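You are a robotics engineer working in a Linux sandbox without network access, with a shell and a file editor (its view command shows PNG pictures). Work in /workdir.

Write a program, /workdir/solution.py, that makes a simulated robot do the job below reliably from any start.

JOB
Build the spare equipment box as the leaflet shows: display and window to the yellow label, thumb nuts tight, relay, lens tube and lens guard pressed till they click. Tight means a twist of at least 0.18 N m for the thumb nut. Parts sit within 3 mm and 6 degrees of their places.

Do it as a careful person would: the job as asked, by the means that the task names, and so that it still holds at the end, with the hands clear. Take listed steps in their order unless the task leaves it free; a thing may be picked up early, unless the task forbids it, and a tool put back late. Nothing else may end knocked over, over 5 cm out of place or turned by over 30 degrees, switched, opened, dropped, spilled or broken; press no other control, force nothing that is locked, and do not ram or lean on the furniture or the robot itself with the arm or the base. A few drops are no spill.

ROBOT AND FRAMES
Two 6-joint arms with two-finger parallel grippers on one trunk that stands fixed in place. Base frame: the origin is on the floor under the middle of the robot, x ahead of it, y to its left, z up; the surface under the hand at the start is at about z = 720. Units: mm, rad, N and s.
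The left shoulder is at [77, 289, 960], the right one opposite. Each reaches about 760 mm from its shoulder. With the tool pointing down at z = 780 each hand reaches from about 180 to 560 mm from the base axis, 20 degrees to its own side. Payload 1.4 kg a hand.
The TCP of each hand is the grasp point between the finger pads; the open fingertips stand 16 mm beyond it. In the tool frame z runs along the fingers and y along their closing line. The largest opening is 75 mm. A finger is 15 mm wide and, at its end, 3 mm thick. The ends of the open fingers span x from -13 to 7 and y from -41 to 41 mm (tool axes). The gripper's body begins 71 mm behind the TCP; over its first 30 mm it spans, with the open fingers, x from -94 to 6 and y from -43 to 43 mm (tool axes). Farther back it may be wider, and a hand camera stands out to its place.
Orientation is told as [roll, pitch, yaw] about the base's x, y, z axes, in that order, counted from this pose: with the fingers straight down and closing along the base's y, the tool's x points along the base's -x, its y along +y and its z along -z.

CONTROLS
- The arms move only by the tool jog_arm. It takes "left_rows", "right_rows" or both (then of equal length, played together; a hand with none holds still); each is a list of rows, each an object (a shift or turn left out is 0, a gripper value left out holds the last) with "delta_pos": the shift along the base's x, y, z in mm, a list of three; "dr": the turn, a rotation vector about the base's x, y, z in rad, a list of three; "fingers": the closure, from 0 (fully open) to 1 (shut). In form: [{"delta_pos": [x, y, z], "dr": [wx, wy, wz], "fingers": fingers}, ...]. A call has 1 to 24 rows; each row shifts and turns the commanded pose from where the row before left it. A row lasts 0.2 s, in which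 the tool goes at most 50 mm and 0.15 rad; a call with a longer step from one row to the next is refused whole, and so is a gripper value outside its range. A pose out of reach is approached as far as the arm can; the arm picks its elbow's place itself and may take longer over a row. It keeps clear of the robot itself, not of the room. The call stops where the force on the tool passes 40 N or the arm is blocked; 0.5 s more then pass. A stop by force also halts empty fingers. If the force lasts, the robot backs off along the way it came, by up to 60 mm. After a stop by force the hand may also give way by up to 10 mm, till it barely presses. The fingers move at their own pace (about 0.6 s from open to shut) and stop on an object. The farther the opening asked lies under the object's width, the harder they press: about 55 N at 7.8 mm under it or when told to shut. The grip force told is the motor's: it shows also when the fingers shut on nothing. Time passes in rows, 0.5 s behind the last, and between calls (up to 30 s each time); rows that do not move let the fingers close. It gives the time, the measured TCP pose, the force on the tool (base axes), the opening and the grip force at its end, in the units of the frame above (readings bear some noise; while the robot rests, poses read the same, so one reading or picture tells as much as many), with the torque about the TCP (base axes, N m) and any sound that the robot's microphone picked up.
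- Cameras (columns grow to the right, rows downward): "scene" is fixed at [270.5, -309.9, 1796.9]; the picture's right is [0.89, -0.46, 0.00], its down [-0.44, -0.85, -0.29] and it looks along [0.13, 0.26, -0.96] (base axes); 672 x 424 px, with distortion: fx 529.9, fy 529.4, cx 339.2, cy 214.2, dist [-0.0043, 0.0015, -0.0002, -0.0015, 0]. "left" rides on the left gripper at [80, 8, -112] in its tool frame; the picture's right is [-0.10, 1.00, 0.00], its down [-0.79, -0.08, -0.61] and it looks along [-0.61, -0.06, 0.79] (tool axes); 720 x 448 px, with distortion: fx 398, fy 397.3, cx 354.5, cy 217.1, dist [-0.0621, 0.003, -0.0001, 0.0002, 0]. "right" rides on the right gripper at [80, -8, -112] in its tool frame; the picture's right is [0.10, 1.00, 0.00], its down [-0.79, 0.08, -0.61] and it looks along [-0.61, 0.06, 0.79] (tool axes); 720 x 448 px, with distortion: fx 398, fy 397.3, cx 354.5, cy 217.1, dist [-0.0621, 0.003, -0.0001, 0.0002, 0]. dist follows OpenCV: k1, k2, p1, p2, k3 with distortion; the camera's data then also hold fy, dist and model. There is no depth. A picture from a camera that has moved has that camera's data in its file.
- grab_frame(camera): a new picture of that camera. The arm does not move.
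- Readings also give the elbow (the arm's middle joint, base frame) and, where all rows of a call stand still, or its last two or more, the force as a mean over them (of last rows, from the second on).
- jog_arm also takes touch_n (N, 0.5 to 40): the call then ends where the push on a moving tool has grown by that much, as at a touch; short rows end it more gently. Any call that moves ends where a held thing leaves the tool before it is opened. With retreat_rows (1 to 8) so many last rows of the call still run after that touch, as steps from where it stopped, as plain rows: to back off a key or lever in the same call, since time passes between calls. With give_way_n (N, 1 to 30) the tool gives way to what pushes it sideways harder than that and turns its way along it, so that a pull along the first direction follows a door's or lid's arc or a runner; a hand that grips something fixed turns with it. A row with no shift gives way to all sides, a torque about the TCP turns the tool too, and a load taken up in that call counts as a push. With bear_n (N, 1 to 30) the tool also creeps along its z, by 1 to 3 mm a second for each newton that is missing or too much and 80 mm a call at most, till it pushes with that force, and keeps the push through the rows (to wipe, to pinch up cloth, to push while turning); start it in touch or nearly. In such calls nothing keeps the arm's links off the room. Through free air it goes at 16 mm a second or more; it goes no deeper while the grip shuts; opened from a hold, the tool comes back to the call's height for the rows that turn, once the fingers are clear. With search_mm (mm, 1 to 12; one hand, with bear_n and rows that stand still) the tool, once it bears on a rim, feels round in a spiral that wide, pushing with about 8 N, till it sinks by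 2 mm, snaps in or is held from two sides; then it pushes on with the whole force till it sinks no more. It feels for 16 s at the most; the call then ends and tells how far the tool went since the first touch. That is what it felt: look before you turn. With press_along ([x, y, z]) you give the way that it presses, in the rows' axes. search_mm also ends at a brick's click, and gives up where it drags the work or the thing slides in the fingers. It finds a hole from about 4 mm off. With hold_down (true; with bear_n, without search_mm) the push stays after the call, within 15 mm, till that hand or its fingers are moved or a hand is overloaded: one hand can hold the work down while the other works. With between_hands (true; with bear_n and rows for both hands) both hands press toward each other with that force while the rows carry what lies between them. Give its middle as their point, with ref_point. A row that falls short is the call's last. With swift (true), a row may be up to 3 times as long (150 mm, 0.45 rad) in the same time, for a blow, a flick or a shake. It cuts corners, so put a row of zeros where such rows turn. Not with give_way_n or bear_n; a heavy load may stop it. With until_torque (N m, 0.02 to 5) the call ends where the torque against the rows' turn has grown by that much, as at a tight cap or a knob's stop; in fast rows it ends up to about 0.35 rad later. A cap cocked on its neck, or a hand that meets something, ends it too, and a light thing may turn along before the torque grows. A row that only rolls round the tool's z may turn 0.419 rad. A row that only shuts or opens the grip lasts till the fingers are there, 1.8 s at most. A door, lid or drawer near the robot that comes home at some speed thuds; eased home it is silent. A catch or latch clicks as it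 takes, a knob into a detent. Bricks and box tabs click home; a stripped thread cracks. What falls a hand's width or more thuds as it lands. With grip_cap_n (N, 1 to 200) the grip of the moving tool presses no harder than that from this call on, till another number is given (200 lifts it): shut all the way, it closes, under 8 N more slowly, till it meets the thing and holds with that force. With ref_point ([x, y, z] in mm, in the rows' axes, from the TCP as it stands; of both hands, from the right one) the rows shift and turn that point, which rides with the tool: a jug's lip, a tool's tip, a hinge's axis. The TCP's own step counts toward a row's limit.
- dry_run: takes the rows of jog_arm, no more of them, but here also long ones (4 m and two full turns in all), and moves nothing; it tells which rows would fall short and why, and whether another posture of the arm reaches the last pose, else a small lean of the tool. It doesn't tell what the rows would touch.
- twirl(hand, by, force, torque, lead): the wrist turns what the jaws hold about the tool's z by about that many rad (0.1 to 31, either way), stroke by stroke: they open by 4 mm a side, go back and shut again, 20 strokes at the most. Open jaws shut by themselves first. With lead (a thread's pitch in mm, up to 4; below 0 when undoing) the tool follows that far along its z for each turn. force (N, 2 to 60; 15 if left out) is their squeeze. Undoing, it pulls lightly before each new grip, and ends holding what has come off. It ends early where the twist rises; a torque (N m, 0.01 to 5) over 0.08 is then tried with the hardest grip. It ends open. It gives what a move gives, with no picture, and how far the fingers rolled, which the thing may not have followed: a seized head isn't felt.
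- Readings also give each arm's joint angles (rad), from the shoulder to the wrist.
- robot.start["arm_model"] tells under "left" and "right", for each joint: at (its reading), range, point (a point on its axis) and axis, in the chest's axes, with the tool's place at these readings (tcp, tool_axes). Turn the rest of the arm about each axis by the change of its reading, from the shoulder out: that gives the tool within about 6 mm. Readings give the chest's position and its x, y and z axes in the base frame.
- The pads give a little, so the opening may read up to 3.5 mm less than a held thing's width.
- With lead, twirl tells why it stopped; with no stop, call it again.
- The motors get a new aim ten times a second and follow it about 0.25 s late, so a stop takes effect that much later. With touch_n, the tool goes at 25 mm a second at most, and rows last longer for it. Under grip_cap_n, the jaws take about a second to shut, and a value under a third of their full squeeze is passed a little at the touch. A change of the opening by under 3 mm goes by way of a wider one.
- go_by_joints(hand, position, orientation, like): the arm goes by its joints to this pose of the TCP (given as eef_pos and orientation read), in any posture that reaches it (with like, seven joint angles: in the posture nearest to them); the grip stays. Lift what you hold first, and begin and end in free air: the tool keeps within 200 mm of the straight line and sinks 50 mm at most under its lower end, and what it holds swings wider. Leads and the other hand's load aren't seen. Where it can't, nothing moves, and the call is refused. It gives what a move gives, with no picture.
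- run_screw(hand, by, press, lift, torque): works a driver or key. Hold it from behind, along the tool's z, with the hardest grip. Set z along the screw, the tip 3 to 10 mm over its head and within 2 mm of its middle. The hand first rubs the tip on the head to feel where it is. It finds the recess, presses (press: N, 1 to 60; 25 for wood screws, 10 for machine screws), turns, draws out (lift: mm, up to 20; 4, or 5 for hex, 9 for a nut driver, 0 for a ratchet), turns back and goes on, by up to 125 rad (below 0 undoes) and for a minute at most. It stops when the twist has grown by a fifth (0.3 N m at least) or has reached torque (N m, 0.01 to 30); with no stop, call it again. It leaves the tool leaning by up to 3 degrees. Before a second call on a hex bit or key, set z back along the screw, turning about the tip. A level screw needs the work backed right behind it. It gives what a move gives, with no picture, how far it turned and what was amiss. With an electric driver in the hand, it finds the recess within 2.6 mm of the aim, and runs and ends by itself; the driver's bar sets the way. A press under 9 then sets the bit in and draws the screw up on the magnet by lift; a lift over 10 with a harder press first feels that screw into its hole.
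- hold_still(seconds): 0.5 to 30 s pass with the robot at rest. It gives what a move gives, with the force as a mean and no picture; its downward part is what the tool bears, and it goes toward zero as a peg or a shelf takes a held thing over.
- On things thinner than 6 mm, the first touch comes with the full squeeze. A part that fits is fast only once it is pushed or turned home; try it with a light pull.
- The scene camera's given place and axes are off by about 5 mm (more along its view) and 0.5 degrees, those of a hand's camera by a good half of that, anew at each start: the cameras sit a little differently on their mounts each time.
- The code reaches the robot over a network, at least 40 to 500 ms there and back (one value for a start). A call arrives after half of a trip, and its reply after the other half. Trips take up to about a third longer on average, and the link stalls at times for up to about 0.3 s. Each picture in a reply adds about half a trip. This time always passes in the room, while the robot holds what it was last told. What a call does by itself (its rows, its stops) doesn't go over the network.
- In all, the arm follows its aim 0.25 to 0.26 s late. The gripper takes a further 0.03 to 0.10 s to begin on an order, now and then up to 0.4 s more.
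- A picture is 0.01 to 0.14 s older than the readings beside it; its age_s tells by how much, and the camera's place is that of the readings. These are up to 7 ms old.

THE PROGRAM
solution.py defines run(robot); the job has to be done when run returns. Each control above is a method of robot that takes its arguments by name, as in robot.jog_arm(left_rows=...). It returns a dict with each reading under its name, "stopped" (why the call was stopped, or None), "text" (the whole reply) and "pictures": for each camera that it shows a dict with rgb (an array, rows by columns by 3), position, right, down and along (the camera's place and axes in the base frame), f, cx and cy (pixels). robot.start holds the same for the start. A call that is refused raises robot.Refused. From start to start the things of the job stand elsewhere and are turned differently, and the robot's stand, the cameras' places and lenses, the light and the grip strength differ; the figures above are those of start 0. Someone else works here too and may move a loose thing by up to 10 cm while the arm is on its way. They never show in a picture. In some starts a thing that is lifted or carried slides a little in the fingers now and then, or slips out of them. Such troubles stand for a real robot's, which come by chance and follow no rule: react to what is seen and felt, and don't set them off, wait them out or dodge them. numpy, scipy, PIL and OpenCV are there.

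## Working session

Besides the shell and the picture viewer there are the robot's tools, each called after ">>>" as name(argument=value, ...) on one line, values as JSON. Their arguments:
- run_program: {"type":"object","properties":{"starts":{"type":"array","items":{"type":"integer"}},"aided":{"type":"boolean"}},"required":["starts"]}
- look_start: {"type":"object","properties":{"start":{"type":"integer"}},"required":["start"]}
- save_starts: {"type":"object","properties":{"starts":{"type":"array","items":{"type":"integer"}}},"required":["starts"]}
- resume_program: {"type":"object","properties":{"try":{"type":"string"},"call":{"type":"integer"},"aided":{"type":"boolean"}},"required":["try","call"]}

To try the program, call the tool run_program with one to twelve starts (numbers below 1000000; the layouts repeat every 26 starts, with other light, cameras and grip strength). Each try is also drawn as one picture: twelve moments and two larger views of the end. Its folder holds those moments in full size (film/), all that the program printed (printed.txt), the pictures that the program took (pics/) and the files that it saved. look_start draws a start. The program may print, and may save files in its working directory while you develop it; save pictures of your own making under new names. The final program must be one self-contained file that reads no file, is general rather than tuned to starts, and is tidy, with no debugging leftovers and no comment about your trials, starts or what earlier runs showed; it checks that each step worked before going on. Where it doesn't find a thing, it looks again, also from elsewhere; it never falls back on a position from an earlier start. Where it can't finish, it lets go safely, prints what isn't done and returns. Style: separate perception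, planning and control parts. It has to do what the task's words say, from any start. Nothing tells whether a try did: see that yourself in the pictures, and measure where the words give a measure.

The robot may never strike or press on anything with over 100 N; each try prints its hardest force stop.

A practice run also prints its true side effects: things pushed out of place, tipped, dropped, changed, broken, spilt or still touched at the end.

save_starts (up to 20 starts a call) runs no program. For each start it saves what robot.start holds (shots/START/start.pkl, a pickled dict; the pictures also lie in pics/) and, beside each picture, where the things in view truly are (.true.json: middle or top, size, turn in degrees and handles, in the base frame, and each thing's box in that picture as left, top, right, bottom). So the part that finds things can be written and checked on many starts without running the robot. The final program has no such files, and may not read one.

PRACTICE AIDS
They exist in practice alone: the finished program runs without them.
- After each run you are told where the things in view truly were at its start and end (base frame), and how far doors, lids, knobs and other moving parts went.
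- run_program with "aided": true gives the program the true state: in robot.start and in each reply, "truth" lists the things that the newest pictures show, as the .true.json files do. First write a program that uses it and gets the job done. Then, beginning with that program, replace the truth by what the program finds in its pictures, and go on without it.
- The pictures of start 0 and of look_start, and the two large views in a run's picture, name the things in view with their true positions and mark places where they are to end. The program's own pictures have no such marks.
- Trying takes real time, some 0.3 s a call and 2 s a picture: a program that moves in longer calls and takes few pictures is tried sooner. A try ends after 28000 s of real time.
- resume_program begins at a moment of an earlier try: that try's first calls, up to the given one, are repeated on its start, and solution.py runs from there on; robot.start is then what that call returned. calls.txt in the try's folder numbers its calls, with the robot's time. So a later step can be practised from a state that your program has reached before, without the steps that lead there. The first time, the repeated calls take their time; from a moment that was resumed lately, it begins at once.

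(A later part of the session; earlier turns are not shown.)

```bash
cd /workdir; ls; wc -l src/*.py dev/*.py
```

```text
dev
pics
runs
shots
solution.py
src
start0
view
   187 src/a_geometry.py
   147 src/b_shapes.py
    75 src/c_parts.py
    66 src/d_view.py
   199 src/e_fit.py
   243 src/f_belief.py
   218 src/g_detect.py
   162 src/h_survey.py
   181 src/k_room.py
   252 src/l_grips.py
   104 src/m_drag.py
    69 src/n_leaflet.py
   161 src/p_hand.py
   147 src/q_watcher.py
   119 src/r_builder.py
   229 src/s_steps.py
    73 dev/base0.py
    26 dev/cheat.py
    77 dev/dims.py
    21 dev/e1.py
    17 dev/e2.py
    43 dev/e3.py
    92 dev/harness.py
    16 dev/k0.py
    19 dev/k1.py
    56 dev/k2.py
    23 dev/k3.py
    10 dev/k4.py
    57 dev/k5.py
    10 dev/k6.py
     9 dev/k7.py
    60 dev/k8.py
    25 dev/kin.py
    38 dev/kin2.py
    14 dev/lay.py
    30 dev/lay2.py
     7 dev/lib.py
     9 dev/m.py
     7 dev/make.py
   130 dev/mock.py
    12 dev/mont.py
    23 dev/s1.py
     6 dev/s2.py
    11 dev/s3.py
    18 dev/s4.py
     5 dev/sub.py
    28 dev/survey0.py
    22 dev/t1.py
    15 dev/t10.py
    11 dev/t11.py
     6 dev/t12.py
    10 dev/t13.py
     6 dev/t14.py
    11 dev/t15.py
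    10 dev/t16.py
    13 dev/t17.py
     6 dev/t18.py
     8 dev/t19.py
    11 dev/t2.py
    11 dev/t3.py
    14 dev/t4.py
    16 dev/t5.py
    30 dev/t6.py
    20 dev/t7.py
    12 dev/t8.py
    10 dev/t9.py
    89 dev/util.py
     9 dev/z.py
  3871 total
```

```bash
cd /workdir; cat src/a_geometry.py src/b_shapes.py src/c_parts.py
```

```text
"""Builds the spare equipment box of the leaflet with two arms and their hand cameras.

The file has four parts: geometry (frames, arm and part models), perception (pictures to poses),
planning (grasps, free places, paths) and control (arm moves and the steps of the job).
Units are mm, rad, N and s.
"""
import functools
import itertools
from dataclasses import dataclass, replace

import cv2
import numpy as np
from scipy.optimize import linear_sum_assignment
from scipy.spatial.transform import Rotation

cv2.setNumThreads(1)

# ======================================================================================
# Geometry: frames
# ======================================================================================

TABLE_Z = 720.0
UP = np.array([0.0, 0.0, 1.0])
TOOL_DOWN = np.diag([-1.0, 1.0, -1.0])


def rot_x(a):
    c, s = np.cos(a), np.sin(a)
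    return np.array([[1, 0, 0], [0, c, -s], [0, s, c]])


def rot_y(a):
    c, s = np.cos(a), np.sin(a)
    return np.array([[c, 0, s], [0, 1, 0], [-s, 0, c]])


def rot_z(a):
    c, s = np.cos(a), np.sin(a)
    return np.array([[c, -s, 0], [s, c, 0], [0, 0, 1]])


def rot_of(vector):
    return cv2.Rodrigues(np.asarray(vector, float))[0]


def vector_of(rotation):
    return Rotation.from_matrix(rotation).as_rotvec()


def wrap(angle, period=2 * np.pi):
    return (angle + period / 2) % period - period / 2


def norm(v):
    return float(np.linalg.norm(v))


def unit(v):
    return v / (np.linalg.norm(v, axis=-1, keepdims=True) + 1e-12)


class Pose:
    """A rigid transform. Calling it maps points; @ chains it with another."""

    def __init__(self, p=(0, 0, 0), R=None):
        self.p = np.array(p, float)
        self.R = np.eye(3) if R is None else np.array(R, float)

    def __call__(self, points):
        return np.asarray(points, float) @ self.R.T + self.p

    def __matmul__(self, other):
        return Pose(self(other.p), self.R @ other.R)

    def inv(self):
        return Pose(-self.p @ self.R, self.R.T)

    def shifted(self, by):
        return Pose(self.p + by, self.R)

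    def raised(self, by):
        return Pose(self.p + by * UP, self.R)

    def moved(self, twist, centre):
        """Shifted by twist[:3] and turned by twist[3:] about centre, both in the outer frame."""
        turn = rot_of(twist[3:])
        return Pose(centre + turn @ (self.p - centre) + twist[:3], turn @ self.R)

    @property
    def yaw(self):
        return float(np.arctan2(self.R[1, 0] - self.R[0, 1], self.R[0, 0] + self.R[1, 1]))

    @property
    def lean(self):
        return float(np.arccos(np.clip(self.R[2, 2], -1, 1)))


def upright(x, y, z=TABLE_Z, yaw=0.0):
    return Pose((x, y, z), rot_z(yaw))


def tool_axes(heading, tilt=0.0):
    """Tool axes with the fingers leaning by tilt towards heading and closing level."""
    return rot_z(heading) @ rot_y(-tilt) @ TOOL_DOWN


# ======================================================================================
# Geometry: the arms
# ======================================================================================

SIDES = ("left", "right")
SIGN = {"left": -1.0, "right": 1.0}
ARM_BASE = {"left": np.array([60.0, 300.0, 960.0]), "right": np.array([60.0, -300.0, 960.0])}
SHOULDER, UPPER_ARM, WRIST = 20.0, 264.0, 74.0
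FOREARM = np.array([-60.0, 0.0, 245.0])
STRAIGHT_ELBOW = np.arctan2(-FOREARM[0], FOREARM[2])
EASY_ELBOW = STRAIGHT_ELBOW + 0.38
WRIST_TO_TCP = np.array([44.0, 0.0, 166.3])


def arm_points(side, q):
    """The first axis, shoulder, elbow, pitch joint and wrist for six joint angles."""
    links = np.array([(0, 0, 0), (SHOULDER, 0, 0), UPPER_ARM * rot_y(q[1])[:, 2], rot_y(q[1] + q[2]) @ FOREARM,
                      WRIST * rot_y(q[1] + q[2] + q[3])[:, 2]])
    return ARM_BASE[side] + np.cumsum(links, 0) @ rot_z(q[0]).T


def forward(side, q):
    """The tool's pose for six joint angles (turn, shoulder, elbow, pitch, swing, roll)."""
    R = rot_z(q[0]) @ rot_y(q[1] + q[2] + q[3]) @ rot_x(q[4]) @ rot_z(q[5])
    return Pose(arm_points(side, q)[-1] + R @ WRIST_TO_TCP, R)


def within_limits(q):
    return q[1] < 2.0 and STRAIGHT_ELBOW + 0.14 < q[2] < 2.85 and bool((np.abs(q[3:]) < (1.44, 1.4, 2.0)).all())


def inverse(side, tool):
    """The joint angles for a tool pose, or None if there are none. Their limits are not checked."""
    wrist = tool.p - tool.R @ WRIST_TO_TCP - ARM_BASE[side]
    turn = np.arctan2(wrist[1], wrist[0])
    M = rot_z(-turn) @ tool.R
    swing = -np.arcsin(np.clip(M[1, 2], -1, 1))
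    pitch = np.arctan2(M[0, 2], M[2, 2]) % (2 * np.pi)
    roll = np.arctan2(M[1, 0], M[1, 1])
    out = np.hypot(wrist[0], wrist[1]) - SHOULDER - WRIST * np.sin(pitch)
    up = wrist[2] - WRIST * np.cos(pitch)
    span, forearm = np.hypot(out, up), norm(FOREARM)
    if not 50 < span < UPPER_ARM + forearm:
        return None
    bend = np.arccos((span ** 2 - UPPER_ARM ** 2 - forearm ** 2) / (2 * UPPER_ARM * forearm))
    shoulder = np.arctan2(out, up) - np.arctan2(forearm * np.sin(bend), UPPER_ARM + forearm * np.cos(bend))
    elbow = bend + STRAIGHT_ELBOW
    return np.array([turn, shoulder, elbow, pitch - shoulder - elbow, swing, roll])


def joint_twists(side, q, centre):
    """The tool's twist about centre for each joint's turn: an array 6 x 6, one column a joint."""
    turn, pitch = rot_z(q[0]), rot_z(q[0]) @ rot_y(q[1] + q[2] + q[3])
    points = arm_points(side, q)
    axes = np.array([UP, turn[:, 1], turn[:, 1], turn[:, 1], pitch[:, 0], pitch @ rot_x(q[4])[:, 2]])
    return np.vstack([np.cross(axes, centre - points[[0, 1, 2, 3, 4, 4]]).T, axes.T])


def polar_of(side, point):
    """The direction and the level distance of a point from the arm's first axis."""
    x, y = point[:2] - ARM_BASE[side][:2]
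    return float(np.arctan2(y, x)), float(np.hypot(x, y))


def polar_tool(side, bearing, radius, z, tilt=0.0, roll=0.0):
    """A tool pose told from the arm's first axis. Bearing and roll count towards the other arm."""
    bearing, roll = SIGN[side] * bearing, SIGN[side] * roll
    place = ARM_BASE[side][:2] + radius * np.array([np.cos(bearing), np.sin(bearing)])
    return Pose((*place, z), tool_axes(bearing + roll, tilt))


def joints_of(side, reply):
    j, s = reply[side + "_joint angles"], SIGN[side]
    return np.array([s * j[0], j[1], j[3], j[4], s * (j[5] - np.pi / 2), s * j[6]])


def tool_of(side, reply):
    R = Rotation.from_euler("xyz", reply[side + "_orientation"]).as_matrix() @ TOOL_DOWN
    return Pose(reply[side + "_eef_pos"], R)


# ======================================================================================
# Geometry: shapes and their edges
# ======================================================================================

@dataclass
class Cylinder:
    r: float
    z0: float
    z1: float
    x: float = 0.0
    y: float = 0.0
    rims: str = "top bottom sides"

    def edges(self, eye, step):
        centre = np.array([self.x, self.y, 0.0])
        away = eye[:2] - centre[:2]
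        facing = np.arctan2(away[1], away[0])
        half = np.arccos(min(self.r / max(norm(away), 1e-6), 1.0))
        for name, z, seen in (("top", self.z1, eye[2] > self.z1), ("bottom", self.z0, eye[2] < self.z0)):
            if name in self.rims:
                yield arc(centre + z * UP, self.r, facing, np.pi if seen else half, step)
        if "sides" in self.rims:
            for a in (facing - half, facing + half):
                foot = centre + self.r * np.array([np.cos(a), np.sin(a), 0])
                yield line(foot + self.z0 * UP, foot + self.z1 * UP, step)

    def span(self, start, way):
        """Where the rays start + t * way enter and leave."""
        d = start[:2] - (self.x, self.y)
        a = (way[:, :2] ** 2).sum(1) + 1e-12
        mid = -(way[:, :2] @ d) / a
        square = mid ** 2 - (d @ d - self.r ** 2) / a
        half = np.sqrt(np.maximum(square, 0))
        z = (np.array([self.z0, self.z1]) - start[2]) / (way[:, 2:] + 1e-12)
        return np.maximum(mid - half, z.min(1)), np.minimum(mid + half, z.max(1))

    def distance(self, points):
        out = np.hypot(points[..., 0] - self.x, points[..., 1] - self.y) - self.r
        return signed_length(out, np.maximum(self.z0 - points[..., 2], points[..., 2] - self.z1))

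    def corners(self):
        a = np.arange(16) * np.pi / 8
        return np.array([(self.x + self.r * np.cos(b), self.y + self.r * np.sin(b), z) for b in a for z in (self.z0, self.z1)])


@dataclass
class Box:
    low: tuple
    high: tuple
    rims: str = "top bottom sides"

    def edges(self, eye, step):
        ends = np.array([self.low, self.high], float)
        seen = np.array([eye < ends[0], eye > ends[1]])
        for axis, (i, j) in itertools.product(range(3), itertools.product((0, 1), repeat=2)):
            u, v = [k for k in range(3) if k != axis]
            name = "sides" if axis == 2 else "top" if j else "bottom"
            if name in self.rims and (seen[i, u] or seen[j, v]):
                a, b = ends.copy()
                a[u] = b[u] = ends[i, u]
                a[v] = b[v] = ends[j, v]
                yield line(a, b, step)

    def span(self, start, way):
        t = (np.array([self.low, self.high])[:, None] - start) / (way + 1e-12)
        return t.min(0).max(1), t.max(0).min(1)

    def distance(self, points):
        out = np.maximum(np.array(self.low) - points, points - np.array(self.high))
        return signed_length(out[..., 0], out[..., 1], out[..., 2])

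    def corners(self):
        return np.array(list(itertools.product(*zip(self.low, self.high))), float)

    def skin(self, step):
        """Points all over the faces."""
        lines = [np.linspace(a, b, int(np.ceil((b - a) / step)) + 1) for a, b in zip(self.low, self.high)]
        points = np.stack(np.meshgrid(*lines), -1).reshape(-1, 3)
        return points[self.distance(points) > -1e-6]


@dataclass
class Ring:
    """A circle drawn on a level face; at the height 0, on the underside."""
    r: float
    z: float
    x: float = 0.0
    y: float = 0.0

    def edges(self, eye, step):
        if eye[2] > self.z if self.z else eye[2] < 0:
            yield arc(np.array([self.x, self.y, self.z]), self.r, 0.0, np.pi, step)


def signed_length(*outside):
    return np.sqrt(sum(np.maximum(o, 0) ** 2 for o in outside)) + np.minimum(np.maximum.reduce(outside), 0)


def line(a, b, step):
    n = int(np.clip(norm(b - a) / step, 1, 24))
    return a + np.outer((np.arange(n) + 0.5) / n, b - a), np.tile(unit(b - a), (n, 1))


def arc(centre, r, middle, half, step):
    n = int(np.clip(2 * half * r / step, 4 * half, 32) + 1)
    a = middle + half * ((np.arange(n) + 0.5) * 2 / n - 1)
    c, s, o = np.cos(a), np.sin(a), np.zeros(n)
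    return centre + r * np.stack([c, s, o], 1), np.stack([-s, c, o], 1)


def centred_box(length, width, z0, z1, x=0.0, y=0.0, rims="top bottom sides"):
    return Box((x - length / 2, y - width / 2, z0), (x + length / 2, y + width / 2, z1), rims)


class Shape:
    """Solids, which hide and block things, and marks, which only show as edges."""

    def __init__(self, solids, marks=()):
        self.solids, self.marks = list(solids), list(marks)
        self.hulls = [solid.corners() for solid in self.solids]
        self.corners = np.vstack(self.hulls)
        self.skin = np.vstack([self.corners] + [s.skin(14) for s in self.solids if isinstance(s, Box)])
        self.low, self.high = self.corners.min(0), self.corners.max(0)
        self.radius = float(np.hypot(*self.corners[:, :2].T).max())
        self.middle = (self.low + self.high) / 2
        self.reach = norm(self.high - self.low) / 2
        self.height = float(self.high[2])

    def edges(self, eye, step):
        """Points and directions of the edges that face the eye, and the number of each one's edge."""
        found = [e for part in self.solids + self.marks for e in part.edges(eye, step)]
        return (np.vstack([e[0] for e in found]), np.vstack([e[1] for e in found]),
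                np.repeat(np.arange(len(found)), [len(e[0]) for e in found]))

    def hides(self, eye, points, depth=0.7):
        way = points - eye
        length = np.linalg.norm(way, axis=1)
        hidden = np.zeros(len(points), bool)
        for solid in self.solids:
            enter, leave = solid.span(eye, way)
            hidden |= (np.minimum(leave, 1) - np.maximum(enter, 0)) * length > depth
        return hidden

    def distance(self, points):
        return np.minimum.reduce([s.distance(points) for s in self.solids])


# ======================================================================================
# Geometry: the gripper and the parts
# ======================================================================================

MOUNTS = {side: Pose((80, -8 * SIGN[side], -112), rot_z(-0.1 * SIGN[side]) @ rot_y(-0.658) @ rot_z(np.pi / 2)) for side in SIDES}
FULL_OPENING = 75.0
FINGER_TIP = 16.0
# Sections of a finger along the tool's z: z, its far side in x, its thickness.
FINGER = np.array([[16, -6, 2.2], [8, -13, 3.2], [0, -20, 4.3], [-12, -32, 6.7], [-30, -50, 14.7],
                   [-50, -85, 24], [-66, -94, 24]], float)
FINGER_FRONT = 7.0
PINCH = np.array([0.5, 0.0, 9.0])


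def finger_pieces(opening):
    """The corners of the convex pieces that make up both fingers, in the tool's frame."""
    for side, (a, b) in itertools.product((-1, 1), zip(FINGER, FINGER[1:])):
        yield np.array([(x, side * (opening / 2 + y), z) for z, far, thick in (a, b)
                        for x in (FINGER_FRONT, far) for y in (0, thick)])


STUDS = [(58.0 * i, 40.0 * j) for j in (1, -1) for i in (-1, 1)]
GAUGE_SEAT, RELAY_SEAT, CELL_SEAT, DRIER_SEAT = (0.0, -26.0), (-31.0, 29.3), (3.0, 29.3), (33.0, 29.3)
HOOD_HANDLE_Y = 21.4

SHAPES = {
    "damper": Shape([Cylinder(9.9, 0, 14.7)], [Ring(3.4, 14.7), Ring(3.4, 0)]),
    "sleeve": Shape([Cylinder(6.9, 0, 45.6)], [Ring(3.4, 45.6), Ring(3.4, 0)]),
    "nut": Shape([Cylinder(12.4, 4.5, 13.9), Cylinder(6, 0, 4.5, rims="")], [Ring(3.2, 13.9), Ring(6, 0), Ring(3.2, 0)]),
    "cell": Shape([Cylinder(6.8, 0, 31.1), Cylinder(2.3, 31.1, 32.7, rims="top")]),
    "drier": Shape([Cylinder(8.8, 0, 32.8)]),
    "relay": Shape([centred_box(23.1, 17.3, 0, 30.1)]),
    "tube": Shape([Cylinder(7.8, 0, 23.8)], [Ring(5.0, 23.8), Ring(5.0, 0)]),
    "guard": Shape([Cylinder(12.9, 0, 13.2)], [Ring(4.8, 13.2), Ring(8.3, 0)]),
    "gauge": Shape([centred_box(69.3, 38.7, 0, 35.4), Cylinder(4.7, 35.4, 41.5)]),
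    "plate": Shape([centred_box(139.8, 103.8, 0, 4.4, rims="top bottom"),
                    centred_box(77, 46.7, 4.4, 13.4, *GAUGE_SEAT), centred_box(30.7, 24.6, 4.4, 13.1, *RELAY_SEAT),
                    Cylinder(9.8, 4.4, 14.6, *CELL_SEAT), Cylinder(11.7, 4.4, 14.6, *DRIER_SEAT)],
                   [Ring(3.5, 4.4, x, y) for x, y in STUDS]
                   + [Ring(7.2, 14.6, *CELL_SEAT), Ring(9.2, 14.6, *DRIER_SEAT)]),
    "bracket": Shape([centred_box(199.6, 104.7, 1.5, 19.3, rims="top")]
                     + [Cylinder(2.6, 19.3, 101.6, x, y) for x, y in STUDS]),
    "hood": Shape([centred_box(147.2, 112.3, 0, 49.6, rims="top"), centred_box(43.6, 14.6, 49.6, 66.9, 0, HOOD_HANDLE_Y)],
                  [Ring(3.9, 49.6, x, y) for x, y in STUDS] + [Ring(9.2, 49.6, *GAUGE_SEAT)]),
}


# The ways in which a part can lie when it is not upright: its top towards x or y, or downwards.
TOP_X, TOP_Y, TOP_DOWN = rot_y(np.pi / 2), rot_x(-np.pi / 2), rot_x(np.pi)
LIES = {"damper": [TOP_X], "sleeve": [TOP_X], "cell": [TOP_X], "drier": [TOP_X], "tube": [TOP_X],
        "nut": [TOP_X, TOP_DOWN], "guard": [TOP_X, TOP_DOWN], "relay": [TOP_X, TOP_Y, TOP_DOWN],
        "gauge": [TOP_X, TOP_Y, TOP_Y.T], "plate": [], "hood": [], "bracket": []}
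LIKE_ENDS = ("damper", "sleeve", "drier", "tube")


def toppled(pose):
    return pose.lean > 0.7


def resting(kind, turn, place):
    """The pose of a part that is turned so and rests with its middle over this place."""
    shape = SHAPES[kind]
    return Pose(place - np.array([*(turn @ shape.middle)[:2], (shape.corners @ turn[2]).min()]), turn)


def footing(kind, pose):
    """The place under a part's middle, at the height of its lowest point."""
    return np.array([*pose(SHAPES[kind].middle)[:2], pose(SHAPES[kind].corners)[:, 2].min()])


def head_up(kind, pose):
    """A part with two like ends that stands on its head counts as upright."""
    return pose @ Pose(SHAPES[kind].height * UP, TOP_DOWN) if kind in LIKE_ENDS and pose.lean > 2.4 else pose
```

```bash
cd /workdir; cat src/d_view.py src/e_fit.py src/f_belief.py
```

```text
# ======================================================================================
# Perception: pictures
# ======================================================================================

def told_camera(data):
    axes = np.array([data["right"], data["down"], data["along"]], float).T
    return Pose(data["position"], Rotation.from_matrix(axes).as_matrix())


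class Picture:
    """A hand's picture with its lens and the arm's readings. Its true poses are set by the belief."""

    def __init__(self, side, data, read, joints, opening):
        self.side, self.read, self.joints, self.opening = side, read, joints, opening
        self.rgb = np.ascontiguousarray(data["rgb"], np.uint8)
        self.focal = np.array([data["f"], data.get("fy", data["f"])], float)
        self.centre = np.array([data["cx"], data["cy"]], float)
        self.dist = np.array(data.get("dist", np.zeros(5)), float)
        self.tool, self.pose = self.read, self.read @ MOUNTS[side]
        self.table = None
        self.free = np.ones(self.rgb.shape[:2], np.uint8)

    def pixels(self, local):
        """Points of the camera's frame to pixels."""
        depth = np.maximum(local[..., 2], 1.0)
        x, y = local[..., 0] / depth, local[..., 1] / depth
        r2 = np.minimum(x * x + y * y, 2.5)
        k1, k2, p1, p2, k3 = self.dist
        radial = 1 + r2 * (k1 + r2 * (k2 + r2 * k3))
        bent = np.stack([x * radial + 2 * p1 * x * y + p2 * (r2 + 2 * x * x),
                         y * radial + p1 * (r2 + 2 * y * y) + 2 * p2 * x * y], -1)
        return bent * self.focal + self.centre

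    def rays(self, pixels):
        """Pixels to directions in the camera's frame."""
        flat = (np.asarray(pixels, float) - self.centre) / self.focal
        ray = np.concatenate([flat, np.ones_like(flat[..., :1])], -1) * 100
        for _ in range(6):
            ray[..., :2] += (pixels - self.pixels(ray)) / self.focal * 100
        return unit(ray)

    def project(self, points):
        return self.pixels(self.pose.inv()(points))

    def on_level(self, pixels, z):
        """Where the rays of these pixels meet the level z."""
        way = self.rays(pixels) @ self.pose.R.T
        return self.pose.p + way * ((z - self.pose.p[2]) / np.minimum(way[..., 2:], -1e-3))

    def shows(self, pixels):
        """Whether pixels lie in the picture and clear of the gripper."""
        return sample(self.free, pixels, cv2.INTER_NEAREST, cv2.BORDER_CONSTANT) > 0

    def colours(self, pixels):
        return sample(self.rgb, pixels).astype(np.float32)


def sample(image, pixels, way=cv2.INTER_LINEAR, border=cv2.BORDER_REPLICATE):
    shape = pixels.shape[:-1]
    count = int(np.prod(shape))
    grid = np.zeros(((count // 1024 + 1) * 1024, 2), np.float32)
    grid[:count] = np.clip(pixels.reshape(-1, 2), -1e4, 1e4)
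    out = cv2.remap(image, grid.reshape(-1, 1024, 2), None, way, borderMode=border)
    return out.reshape((-1,) + image.shape[2:])[:count].reshape(shape + image.shape[2:])


# ======================================================================================
# Perception: fitting shapes to edges
# ======================================================================================

DIRECTIONS = 8
EDGE_STAGES = {"rough": (5, (2.5, 2, 1.5, 1.2, 1, 0.8)), "fine": (2.5, (1, 0.8, 0.7, 0.7))}


def mask_gripper(picture, mount, margin=3):
    """Marks what the hand's own fingers and body cover. mount: the camera in the tool's frame."""
    free = np.ones_like(picture.free)
    body = np.array([(x, y, z) for x in (8, -94) for y in (-45, 45) for z in (-74, -85)], float)
    rack = np.array([(x, y, z) for x in (8, -94) for y in (-38, 38) for z in (-64, -75)], float)
    for piece in [*finger_pieces(picture.opening), body, rack]:
        corners = picture.pixels(mount.inv()(piece))
        cv2.fillConvexPoly(free, cv2.convexHull(np.round(corners).astype(np.int32)), 0)
    free[[0, -1]] = free[:, [0, -1]] = 0
    picture.free = cv2.erode(free, np.ones((2 * margin + 1,) * 2, np.uint8))


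def edge_layers(rgb, free):
    """For each of some directions, how clearly an edge with that normal shows at each pixel (0 to 255)."""
    image = cv2.GaussianBlur(rgb.astype(np.float32), (0, 0), 0.8)
    gx, gy = cv2.Sobel(image, -1, 1, 0, scale=1 / 8), cv2.Sobel(image, -1, 0, 1, scale=1 / 8)
    third = np.full((1, 3), 1 / 3)
    xx, xy, yy = (cv2.transform(a * b, third) for a, b in ((gx, gx), (gx, gy), (gy, gy)))
    floor = (1.0 + 0.012 * cv2.transform(image, third) + 0.5 * cv2.blur(np.sqrt(xx + yy), (15, 15))) ** 2
    for a in np.arange(DIRECTIONS, dtype=np.float32) * np.float32(np.pi / DIRECTIONS):
        across = xx * np.cos(a) ** 2 + xy * np.sin(2 * a) + yy * np.sin(a) ** 2
        clear = np.maximum(5 * across - 4 * (xx + yy), 0)
        yield (255 * clear / (clear + floor)).astype(np.uint8) * free


def layer_of(normals):
    return np.round(np.arctan2(normals[..., 1], normals[..., 0]) / np.pi * DIRECTIONS).astype(int) % DIRECTIONS


@functools.lru_cache(3)
def edge_maps(picture):
    """The picture's edge layers, once nearly sharp and once spread by some pixels."""
    layers = list(edge_layers(picture.rgb, picture.free))
    return [np.array([cv2.blur(cv2.dilate(m, np.ones((n, n), np.uint8)), (wide, wide)) for m in layers])
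            for n, wide in ((1, 3), (5, 5))]


@dataclass
class Edges:
    """Edge points of placed shapes as one picture should show them."""
    points: np.ndarray
    pixels: np.ndarray
    normals: np.ndarray
    group: np.ndarray

    def __len__(self):
        return len(self.points)


def visible(picture, points, blockers):
    """Which points the picture shows, given the shapes that stand in the way."""
    eye, local = picture.pose.p, picture.pose.inv()(points)
    keep, rays = picture.shows(picture.pixels(local)) & (local[:, 2] > 30), unit(points - eye)
    for shape, pose in blockers:
        middle = pose(shape.middle) - eye
        near = keep & (middle @ middle - (rays @ middle) ** 2 < shape.reach ** 2)
        if near.any():
            back = pose.inv()
            keep[near] = ~shape.hides(back(eye), back(points[near]))
    return keep


def expected_edges(picture, placed, blockers=(), spacing=4.0):
    """placed and blockers are lists of (shape, pose); both hide edges, only the first gives some."""
    eye, points, ways, groups = picture.pose.p, [], [], []
    for number, (shape, pose) in enumerate(placed):
        local_eye = pose.inv()(eye)
        p, way, group = shape.edges(local_eye, spacing * norm(local_eye - shape.middle) / picture.focal[0])
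        points.append(pose(p))
        ways.append(way @ pose.R.T)
        groups.append(group + 1000 * number)
    points, ways, groups = np.vstack(points), np.vstack(ways), np.concatenate(groups)
    keep = visible(picture, points, [*placed, *blockers])
    points, pixels = points[keep], picture.project(points[keep])
    along = unit(picture.project(points + 0.3 * ways[keep]) - pixels)
    return Edges(points, pixels, along[:, ::-1] * (1, -1), groups[keep])


def pixel_rates(picture, points, centre):
    """How the pixels of points move with a twist of them about centre: an array n x 2 x 6."""
    base = picture.project(points)
    shift = np.stack([(picture.project(points + 0.05 * e) - base) / 0.05 for e in np.eye(3)], -1)
    return np.concatenate([shift, np.cross((points - centre)[:, None], shift)], -1)


def edge_support(picture, pixels, normals, slack):
    """The clearness (0 to 1) of edges at pixels (... x n x 2); with slack, within some pixels of them."""
    maps = edge_maps(picture)[int(slack)]
    u = np.clip(pixels[..., 0] + 0.5, 0, maps.shape[2] - 1).astype(np.int32)
    v = np.clip(pixels[..., 1] + 0.5, 0, maps.shape[1] - 1).astype(np.int32)
    return maps.ravel()[(layer_of(normals) * maps.shape[1] + v) * maps.shape[2] + u] / np.float32(255)


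def edge_candidates(picture, edges, reach, most=4):
    """Looks along each normal. Gives the offsets of the clearest steps in colour and their weights."""
    offsets = np.arange(-reach - 1.5, reach + 1.6, 0.5)
    normal = edges.normals[:, None, None]
    grid = (edges.pixels[:, None, None] + offsets[:, None, None] * normal
            + np.array([-1.2, 0, 1.2])[:, None] * normal[..., ::-1] * (1, -1))
    profile = picture.colours(grid).mean(2)
    step = np.sqrt(((profile[:, 3:] - profile[:, :-3]) ** 2).mean(2))
    step = (step[:, 1:] + step[:, :-1]) / 2
    floor = 2.5 + 0.03 * profile[:, 2:-2].mean(2)
    a, b, c = step[:, :-2], step[:, 1:-1], step[:, 2:]
    strongest = cv2.dilate(step, np.ones((1, 11), np.uint8))[:, 1:-1]
    weight = (b >= a) * (b > c) * b ** 2 / (b ** 2 + floor[:, 1:-1] ** 2) * np.minimum(1.6 * b / (strongest + 1e-6), 1) ** 2
    weight = weight * picture.shows(grid[:, 3:-3, 1])
    place = offsets[3:-3] + 0.25 * (a - c) / np.minimum(a - 2 * b + c, -1e-6)
    best = np.argsort(-weight, 1)[:, :most]
    weight = np.take_along_axis(weight, best, 1)
    return np.take_along_axis(place, best, 1) * (weight > 0), weight


def settle(rates, offsets, weights, start, widths, pull):
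    """Robust least squares for rates @ x = one of each row's offsets, with a unit prior about -pull."""
    x = start
    for width in widths:
        miss = offsets - (rates @ x)[:, None]
        share = weights * np.exp(-0.5 * (miss / width) ** 2)
        pick = share.argmax(1)[:, None]
        w = np.take_along_axis(share, pick, 1)[:, 0]
        target = np.take_along_axis(offsets, pick, 1)[:, 0]
        information = (rates.T * w) @ rates / max(width, 1.0) ** 2 + np.eye(len(x))
        x = np.linalg.solve(information, (rates.T * w) @ target / max(width, 1.0) ** 2 - pull)
    return x, agreement(rates @ x, offsets, weights, widths[-1]), information


def agreement(moved, offsets, weights, width):
    return (weights * np.exp(-0.5 * ((offsets - moved[:, None]) / width) ** 2)).max(1)


@dataclass
class Fit:
    """A shape's pose as seen, the share of its edges that show there, and their number."""
    pose: Pose
    score: float = 0.0
    count: int = 0

    @property
    def weight(self):
        return self.score * self.count / (self.count + 25)


def fit_shape(pictures, shape, pose, freedom, blockers=(), centre=None, search=True):
    """Moves a shape onto its edges in pictures whose cameras are known.

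    freedom (6 x k) holds the twists about centre that are one standard deviation each."""
    centre = pose(shape.middle) if centre is None else centre
    total, fit = np.zeros(freedom.shape[1]), Fit(pose)
    for stage in ("search", "rough", "fine", "fine")[0 if search else 1:]:
        views = [(p, expected_edges(p, [(shape, fit.pose)], blockers)) for p in pictures]
        views = [(p, e, pixel_rates(p, e.points, centre + freedom[:3] @ total) @ freedom) for p, e in views if len(e) > 5]
        if not views:
            return Fit(pose)
        if stage == "search":
            total = search_edges(*max(views, key=lambda view: len(view[1])))
        else:
            reach, widths = EDGE_STAGES[stage]
            across = np.vstack([(e.normals[:, :, None] * rates).sum(1) for _, e, rates in views])
            offsets, weights = map(np.vstack, zip(*[edge_candidates(p, e, reach) for p, e, _ in views]))
            step, share, _ = settle(across, offsets, weights, 0 * total, widths, total)
            total, fit.score, fit.count = total + step, float(share.mean()), len(share)
        fit.pose = pose.moved(freedom @ total, centre)
    return fit


def search_edges(picture, edges, rates):
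    """The best of many trial moves, drawn ever closer round the best ones so far."""
    draw = np.random.default_rng(0)
    some = draw.permutation(len(edges))[:160]
    pixels, normals, rates = edges.pixels[some], edges.normals[some], rates[some]
    _, wide, ways = np.linalg.svd(rates.reshape(2 * len(some), -1) / np.sqrt(len(some)), full_matrices=False)
    k = int(min((wide > 0.8).sum(), 6))
    if norm(wide[:k]) < 1.5:
        return np.zeros(rates.shape[2])
    wide, rates = wide[:k], (rates @ ways[:k].T).reshape(-1, k).T.astype(np.float32)
    trials = np.vstack([np.zeros(k), 1.3 * draw.normal(size=(int(np.clip(25 * norm(wide) ** 1.5, 150, 4000)), k))])
    for slack, radius in ((True, 3.0), (True, 1.5), (False, 0.8), (False, 0)):
        moved = pixels.astype(np.float32) + (trials.astype(np.float32) @ rates).reshape(len(trials), -1, 2)
        value = edge_support(picture, moved, normals, slack).mean(1) - 0.004 * (trials ** 2).sum(1)
        best = trials[np.argsort(-value)[:8]]
        trials = np.vstack([best, best.repeat(30, 0) + draw.normal(size=(240, k)) * np.minimum(radius / wide, 0.6)])
    return best[0] @ ways[:k]


def freedom_of(shift, turn):
    """Independent shifts (mm) and turns (degrees) about the base's axes, as standard deviations."""
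    sizes = np.concatenate([np.broadcast_to(shift, 3), np.radians(np.broadcast_to(turn, 3))])
    return np.diag(sizes)[:, sizes > 0]


# ======================================================================================
# Perception: what is believed about the hands and the parts
# ======================================================================================

COUNTS = {"bracket": 1, "damper": 4, "plate": 1, "gauge": 1, "relay": 1, "cell": 1, "drier": 1, "tube": 1,
          "sleeve": 4, "hood": 1, "nut": 4, "guard": 1}
# How the joints give under the arm's weight: the turn at a middle posture, and its change with the posture.
SAG, SAG_POSTURE = np.radians([0, 0.58, -0.27, 1.15, 0, 0]), np.array([0, 0.8, 1.1, 1.0, 0, 0])
SAG_RATE = np.array([0, 0.0042, -0.0033, -0.0088, -0.0125, 0])
# The readings are zeroed near this tool pose; that shifts and tips each arm's frame.
ZEROED_AT, FRAME_TWIST = (0.0, 390.0, 780.0), np.array([4.5, 0, 0.6, 0, -0.0143, 0])
OFFSET_SPREAD = np.radians([0.5, 0.45, 0.35, 2.2, 1.7, 2.2])
MOUNT_SPREAD = np.array([2.3, 2.0, 2.3, 0.004, 0.004, 0.01])
DRIFT_SPREAD = np.radians([0.13, 0.12, 0.15, 0.2, 0.12, 0.1])
STRETCHED_SPREAD = np.radians([0, 0.3, 0.5, 0.4, 0, 0])
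FRAME_SPREAD = np.array([0.8, 0.8, 1.0, 0.003, 0.006, 0.001])
DOUBTED = 2


@dataclass(eq=False)
class Thing:
    """One part. `where` is "lost", "table", "held" or "built"; `slot` points into the belief.

    `lie` is its turn from upright if it has toppled; `misses` counts the last pictures that failed to show it."""
    kind: str
    slot: slice
    z: float = TABLE_Z
    where: str = "lost"
    lie: np.ndarray = None
    misses: int = 0

    @property
    def shape(self):
        return SHAPES[self.kind]


class Belief:
    """A Kalman filter over each hand's errors and each part's place and turn.

    A hand has lasting joint offsets, a twist of its camera on the mount, a drift of the joints that
    changes with the posture, and a twist of the whole arm's frame."""

    def __init__(self):
        self.hands = {side: slice(24 * n, 24 * n + 24) for n, side in enumerate(SIDES)}
        kinds = [kind for kind, count in COUNTS.items() for _ in range(count)]
        self.things = [Thing(kind, slice(48 + 3 * n, 51 + 3 * n)) for n, kind in enumerate(kinds)]
        self.last_joints = {side: np.zeros(6) for side in SIDES}
        self.zeroed = {side: polar_tool(side, *ZEROED_AT) for side in SIDES}
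        self.mean = np.zeros(48 + 3 * len(kinds))
        self.doubt(dict.fromkeys(SIDES, 1.0), 1.0)

    def doubt(self, shares, shift):
        """Keeps the values, but allows each hand this share of its whole spread and each part this shift."""
        root = np.diag(np.concatenate([OFFSET_SPREAD, MOUNT_SPREAD, DRIFT_SPREAD, FRAME_SPREAD] * 2
                                      + [(shift, shift, shift / 150)] * len(self.things)))
        for side, tool in self.zeroed.items():
            hand = self.hands[side]
            root[hand, hand][18:21, :6] = -joint_twists(side, inverse(side, tool), tool.p)[:3] * OFFSET_SPREAD
            root[hand] *= shares[side]
        self.cov = root @ root.T

    def errors(self, side):
        """The hand's joint offsets, mount twist, drift and frame twist."""
        return self.mean[self.hands[side]].reshape(4, 6)

    def offsets(self, side, joints):
        return SAG + SAG_RATE * (joints - SAG_POSTURE) + self.errors(side)[0] + self.errors(side)[2]

    def frame(self, side):
        return Pose().moved(FRAME_TWIST + self.errors(side)[3], self.zeroed[side].p)

    def mount(self, side):
        return MOUNTS[side].moved(self.errors(side)[1], MOUNTS[side].p)

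    def true_tool(self, side, read, joints):
        return self.frame(side) @ forward(side, joints + self.offsets(side, joints)) @ forward(side, joints).inv() @ read

    def joints_at(self, side, tool):
        """The true joint angles and their readings when the hand truly has this pose, or None."""
        q = inverse(side, self.frame(side).inv() @ tool)
        return None if q is None else (q, q - self.offsets(side, q - self.offsets(side, q)))

    def aim(self, picture):
        """Sets the picture's camera where it is believed to have been."""
        side = picture.side
        picture.tool = self.true_tool(side, picture.read, picture.joints)
        picture.pose = picture.tool @ self.mount(side)

    def of_kind(self, kind):
        return [thing for thing in self.things if thing.kind == kind]

    def standing(self, without=()):
        return [thing for thing in self.things if thing.where in ("table", "built") and thing not in without]

    def assembly(self):
        """The bracket and all that is built on it."""
        return self.of_kind("bracket") + [thing for thing in self.things if thing.where == "built"]

    def pose(self, thing):
        x, y, yaw = self.mean[thing.slot]
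        return Pose((x, y, thing.z), rot_z(yaw) if thing.lie is None else rot_z(yaw) @ thing.lie)

    def placed(self, things):
        return [(thing.shape, self.pose(thing)) for thing in things]

    def put(self, thing, pose, where="table", shift=2.0, turn=1.5):
        """Starts a part afresh at a pose that is known to `shift` mm and `turn` degrees."""
        pose = head_up(thing.kind, pose)
        thing.z, thing.where, thing.lie, thing.misses = pose.p[2], where, pose.R if toppled(pose) else None, 0
        self.mean[thing.slot] = *pose.p[:2], pose.yaw if thing.lie is None else 0.0
        self.cov[thing.slot] = self.cov[:, thing.slot] = 0
        self.cov[thing.slot, thing.slot] = np.diag([shift, shift, np.radians(turn)]) ** 2

    def loosen(self, things, shift, turn):
        """Allows that these parts have moved as one."""
        centre, rates = self.pose(things[0]).p, np.zeros((len(self.mean), 3))
        for thing in things:
            x, y, _ = self.pose(thing).p - centre
            rates[thing.slot] = np.array([[1, 0, -y], [0, 1, x], [0, 0, 1]]) * (shift, shift, np.radians(turn))
        self.cov += rates @ rates.T

    def move_assembly(self, pose):
        """Puts the bracket at this pose, and all that is built on it along with it."""
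        things = self.assembly()
        change = pose @ self.pose(things[0]).inv()
        for thing in things:
            self.put(thing, change @ self.pose(thing), "table" if thing is things[0] else "built", 0.5, 0.3)
        self.loosen(things, 2.0, 1.5)

    def turn_round(self, thing):
        """Gives a part half a turn where it stands."""
        if thing.kind == "bracket":
            self.move_assembly(self.pose(thing) @ Pose(R=rot_z(np.pi)))
        else:
            self.mean[thing.slot.stop - 1] += np.pi

    def note_joints(self, side, joints):
        """The drift fades as the posture changes; the first joint's play changes at the least move."""
        change = np.abs(joints - self.last_joints[side])
        self.last_joints[side] = joints
        keep = np.full(6, np.exp(-change.sum() / 1.5 - 0.02))
        keep[0] = min(keep[0], max(1 - change[0] / 0.02, 0.6 * keep[0]))
        drift = np.arange(len(self.mean))[self.hands[side]][12:18]
        self.mean[drift] *= keep
        self.cov[drift] *= keep[:, None]
        self.cov[:, drift] *= keep
        spread = DRIFT_SPREAD + STRETCHED_SPREAD * np.clip((EASY_ELBOW + 0.15 - joints[2]) / 0.3, 0, 1)
        self.cov[drift, drift] += (1 - keep ** 2) * spread ** 2

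    def shake(self, side, times):
        """Allows that the hand lies farther from where it is believed than it mostly does."""
        drift = np.arange(len(self.mean))[self.hands[side]][12:18]
        self.cov[drift, drift] += (times * DRIFT_SPREAD) ** 2

    def camera_rates(self, picture):
        """How the camera's twist about its lens depends on the state: an array 6 x n."""
        side = picture.side
        joints = joint_twists(side, picture.joints + self.offsets(side, picture.joints), picture.pose.p)
        frame, rates = np.eye(6), np.zeros((6, len(self.mean)))
        frame[:3, 3:] = np.cross(np.eye(3), picture.pose.p - self.zeroed[side].p).T
        rates[:, self.hands[side]] = np.hstack([joints, np.kron(np.eye(2), picture.tool.R), joints, frame])
        return rates

    def edge_rates(self, picture, edges, things):
        """How the pixels of edges depend on the state: an array n x 2 x state."""
        rates = -pixel_rates(picture, edges.points, picture.pose.p) @ self.camera_rates(picture)
        for number, thing in enumerate(things):
            own = edges.group // 1000 == number
            rates[own, :, thing.slot] = pixel_rates(picture, edges.points[own], self.pose(thing).p)[..., [0, 1, 5]]
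        return rates

    def observe(self, picture, blockers=(), ignored=()):
        """Fits all standing parts to the picture's edges. Gives each seen part's (score, edge count)."""
        self.aim(picture)
        things = [t for t in self.standing(ignored) if in_view(picture, t.shape, self.pose(t))]
        blockers = [*blockers, *self.placed(self.standing([*things, *ignored]))]
        start, root = self.mean.copy(), np.linalg.cholesky(self.cov + 1e-12 * np.eye(len(self.cov)))
        size, scores, trusted = len(start), {}, np.ones(len(things))
        total = np.zeros(size + 3 * len(things))
        for stage in ("search", "rough", "fine", "fine") if things else ():
            edges = expected_edges(picture, self.placed(things), blockers)
            if len(edges) < 8:
                self.mean = start
                break
            rates, owner = self.edge_rates(picture, edges, things) @ root, edges.group // 1000
            if stage == "search":
                total[:size] = search_edges(picture, edges, rates)
            else:
                across = np.hstack([(edges.normals[:, :, None] * rates).sum(1), model_slack(edges, len(things))])
                reach, widths = EDGE_STAGES[stage]
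                offsets, weights = edge_candidates(picture, edges, reach)
                total[size:] = 0
                step, share, information = settle(across, offsets, weights * trusted[owner, None], 0 * total, widths, total)
                total += step
                share = agreement(across @ step, offsets, weights, widths[-1])
                scores = {t: (float(share[owner == n].mean()), int((owner == n).sum()))
                          for n, t in enumerate(things) if (owner == n).any()}
                trusted = np.array([np.clip((scores.get(t, (0,))[0] - 0.2) / 0.2, 0.001, 1) for t in things])
            self.mean = start + root @ total[:size]
            self.aim(picture)
        else:
            if things:
                self.cov = root @ np.linalg.inv(information)[:size, :size] @ root.T
        self.aim(picture)
        return scores


def follow_load(picture, shape, pose):
    """Fits a held part anew. It mostly stays put, but it may have slid down and swung in the fingers."""
    def fit(shift, turn, search=True):
        freedom = np.kron(np.eye(2), picture.tool.R) @ freedom_of(shift, turn)
        return fit_shape([picture], shape, pose, freedom, centre=picture.tool(PINCH), search=search)

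    best = fit((0.3, 0.3, 0.3), (0.2, 0.5, 0.2), search=False)
    for shift, turn, margin in (((0.5, 0.3, 4.5), (0.3, 2, 0.3), 0.05), ((3, 0.3, 6), (0.3, 9, 0.3), 0.2)):
        slid = fit(shift, turn)
        if slid.score > best.score + margin and norm(picture.project(slid.pose(shape.middle)) - picture.project(pose(shape.middle))) > 1.5:
            best = slid
        if best.score > 0.5:
            break
    return best


def model_slack(edges, count, pixels=0.3):
    """Lets each part's edges shift and swell a little in each picture, since no model is exact."""
    slack = np.zeros((len(edges), count, 3))
    for number in range(count):
        own = edges.group // 1000 == number
        if own.any():
            outward = unit(edges.pixels[own] - edges.pixels[own].mean(0))
            slack[own, number] = pixels * np.column_stack([edges.normals[own], (edges.normals[own] * outward).sum(1)])
    return slack.reshape(len(edges), -1)


def in_view(picture, shape, pose):
    middle = picture.pose.inv()(pose(shape.middle))
    if middle[2] < 30:
        return False
    margin = shape.reach / middle[2] * picture.focal[0]
    pixel = picture.pixels(middle)
    return bool((pixel > -margin).all() and (pixel < np.array(picture.free.shape[::-1]) + margin).all())
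```

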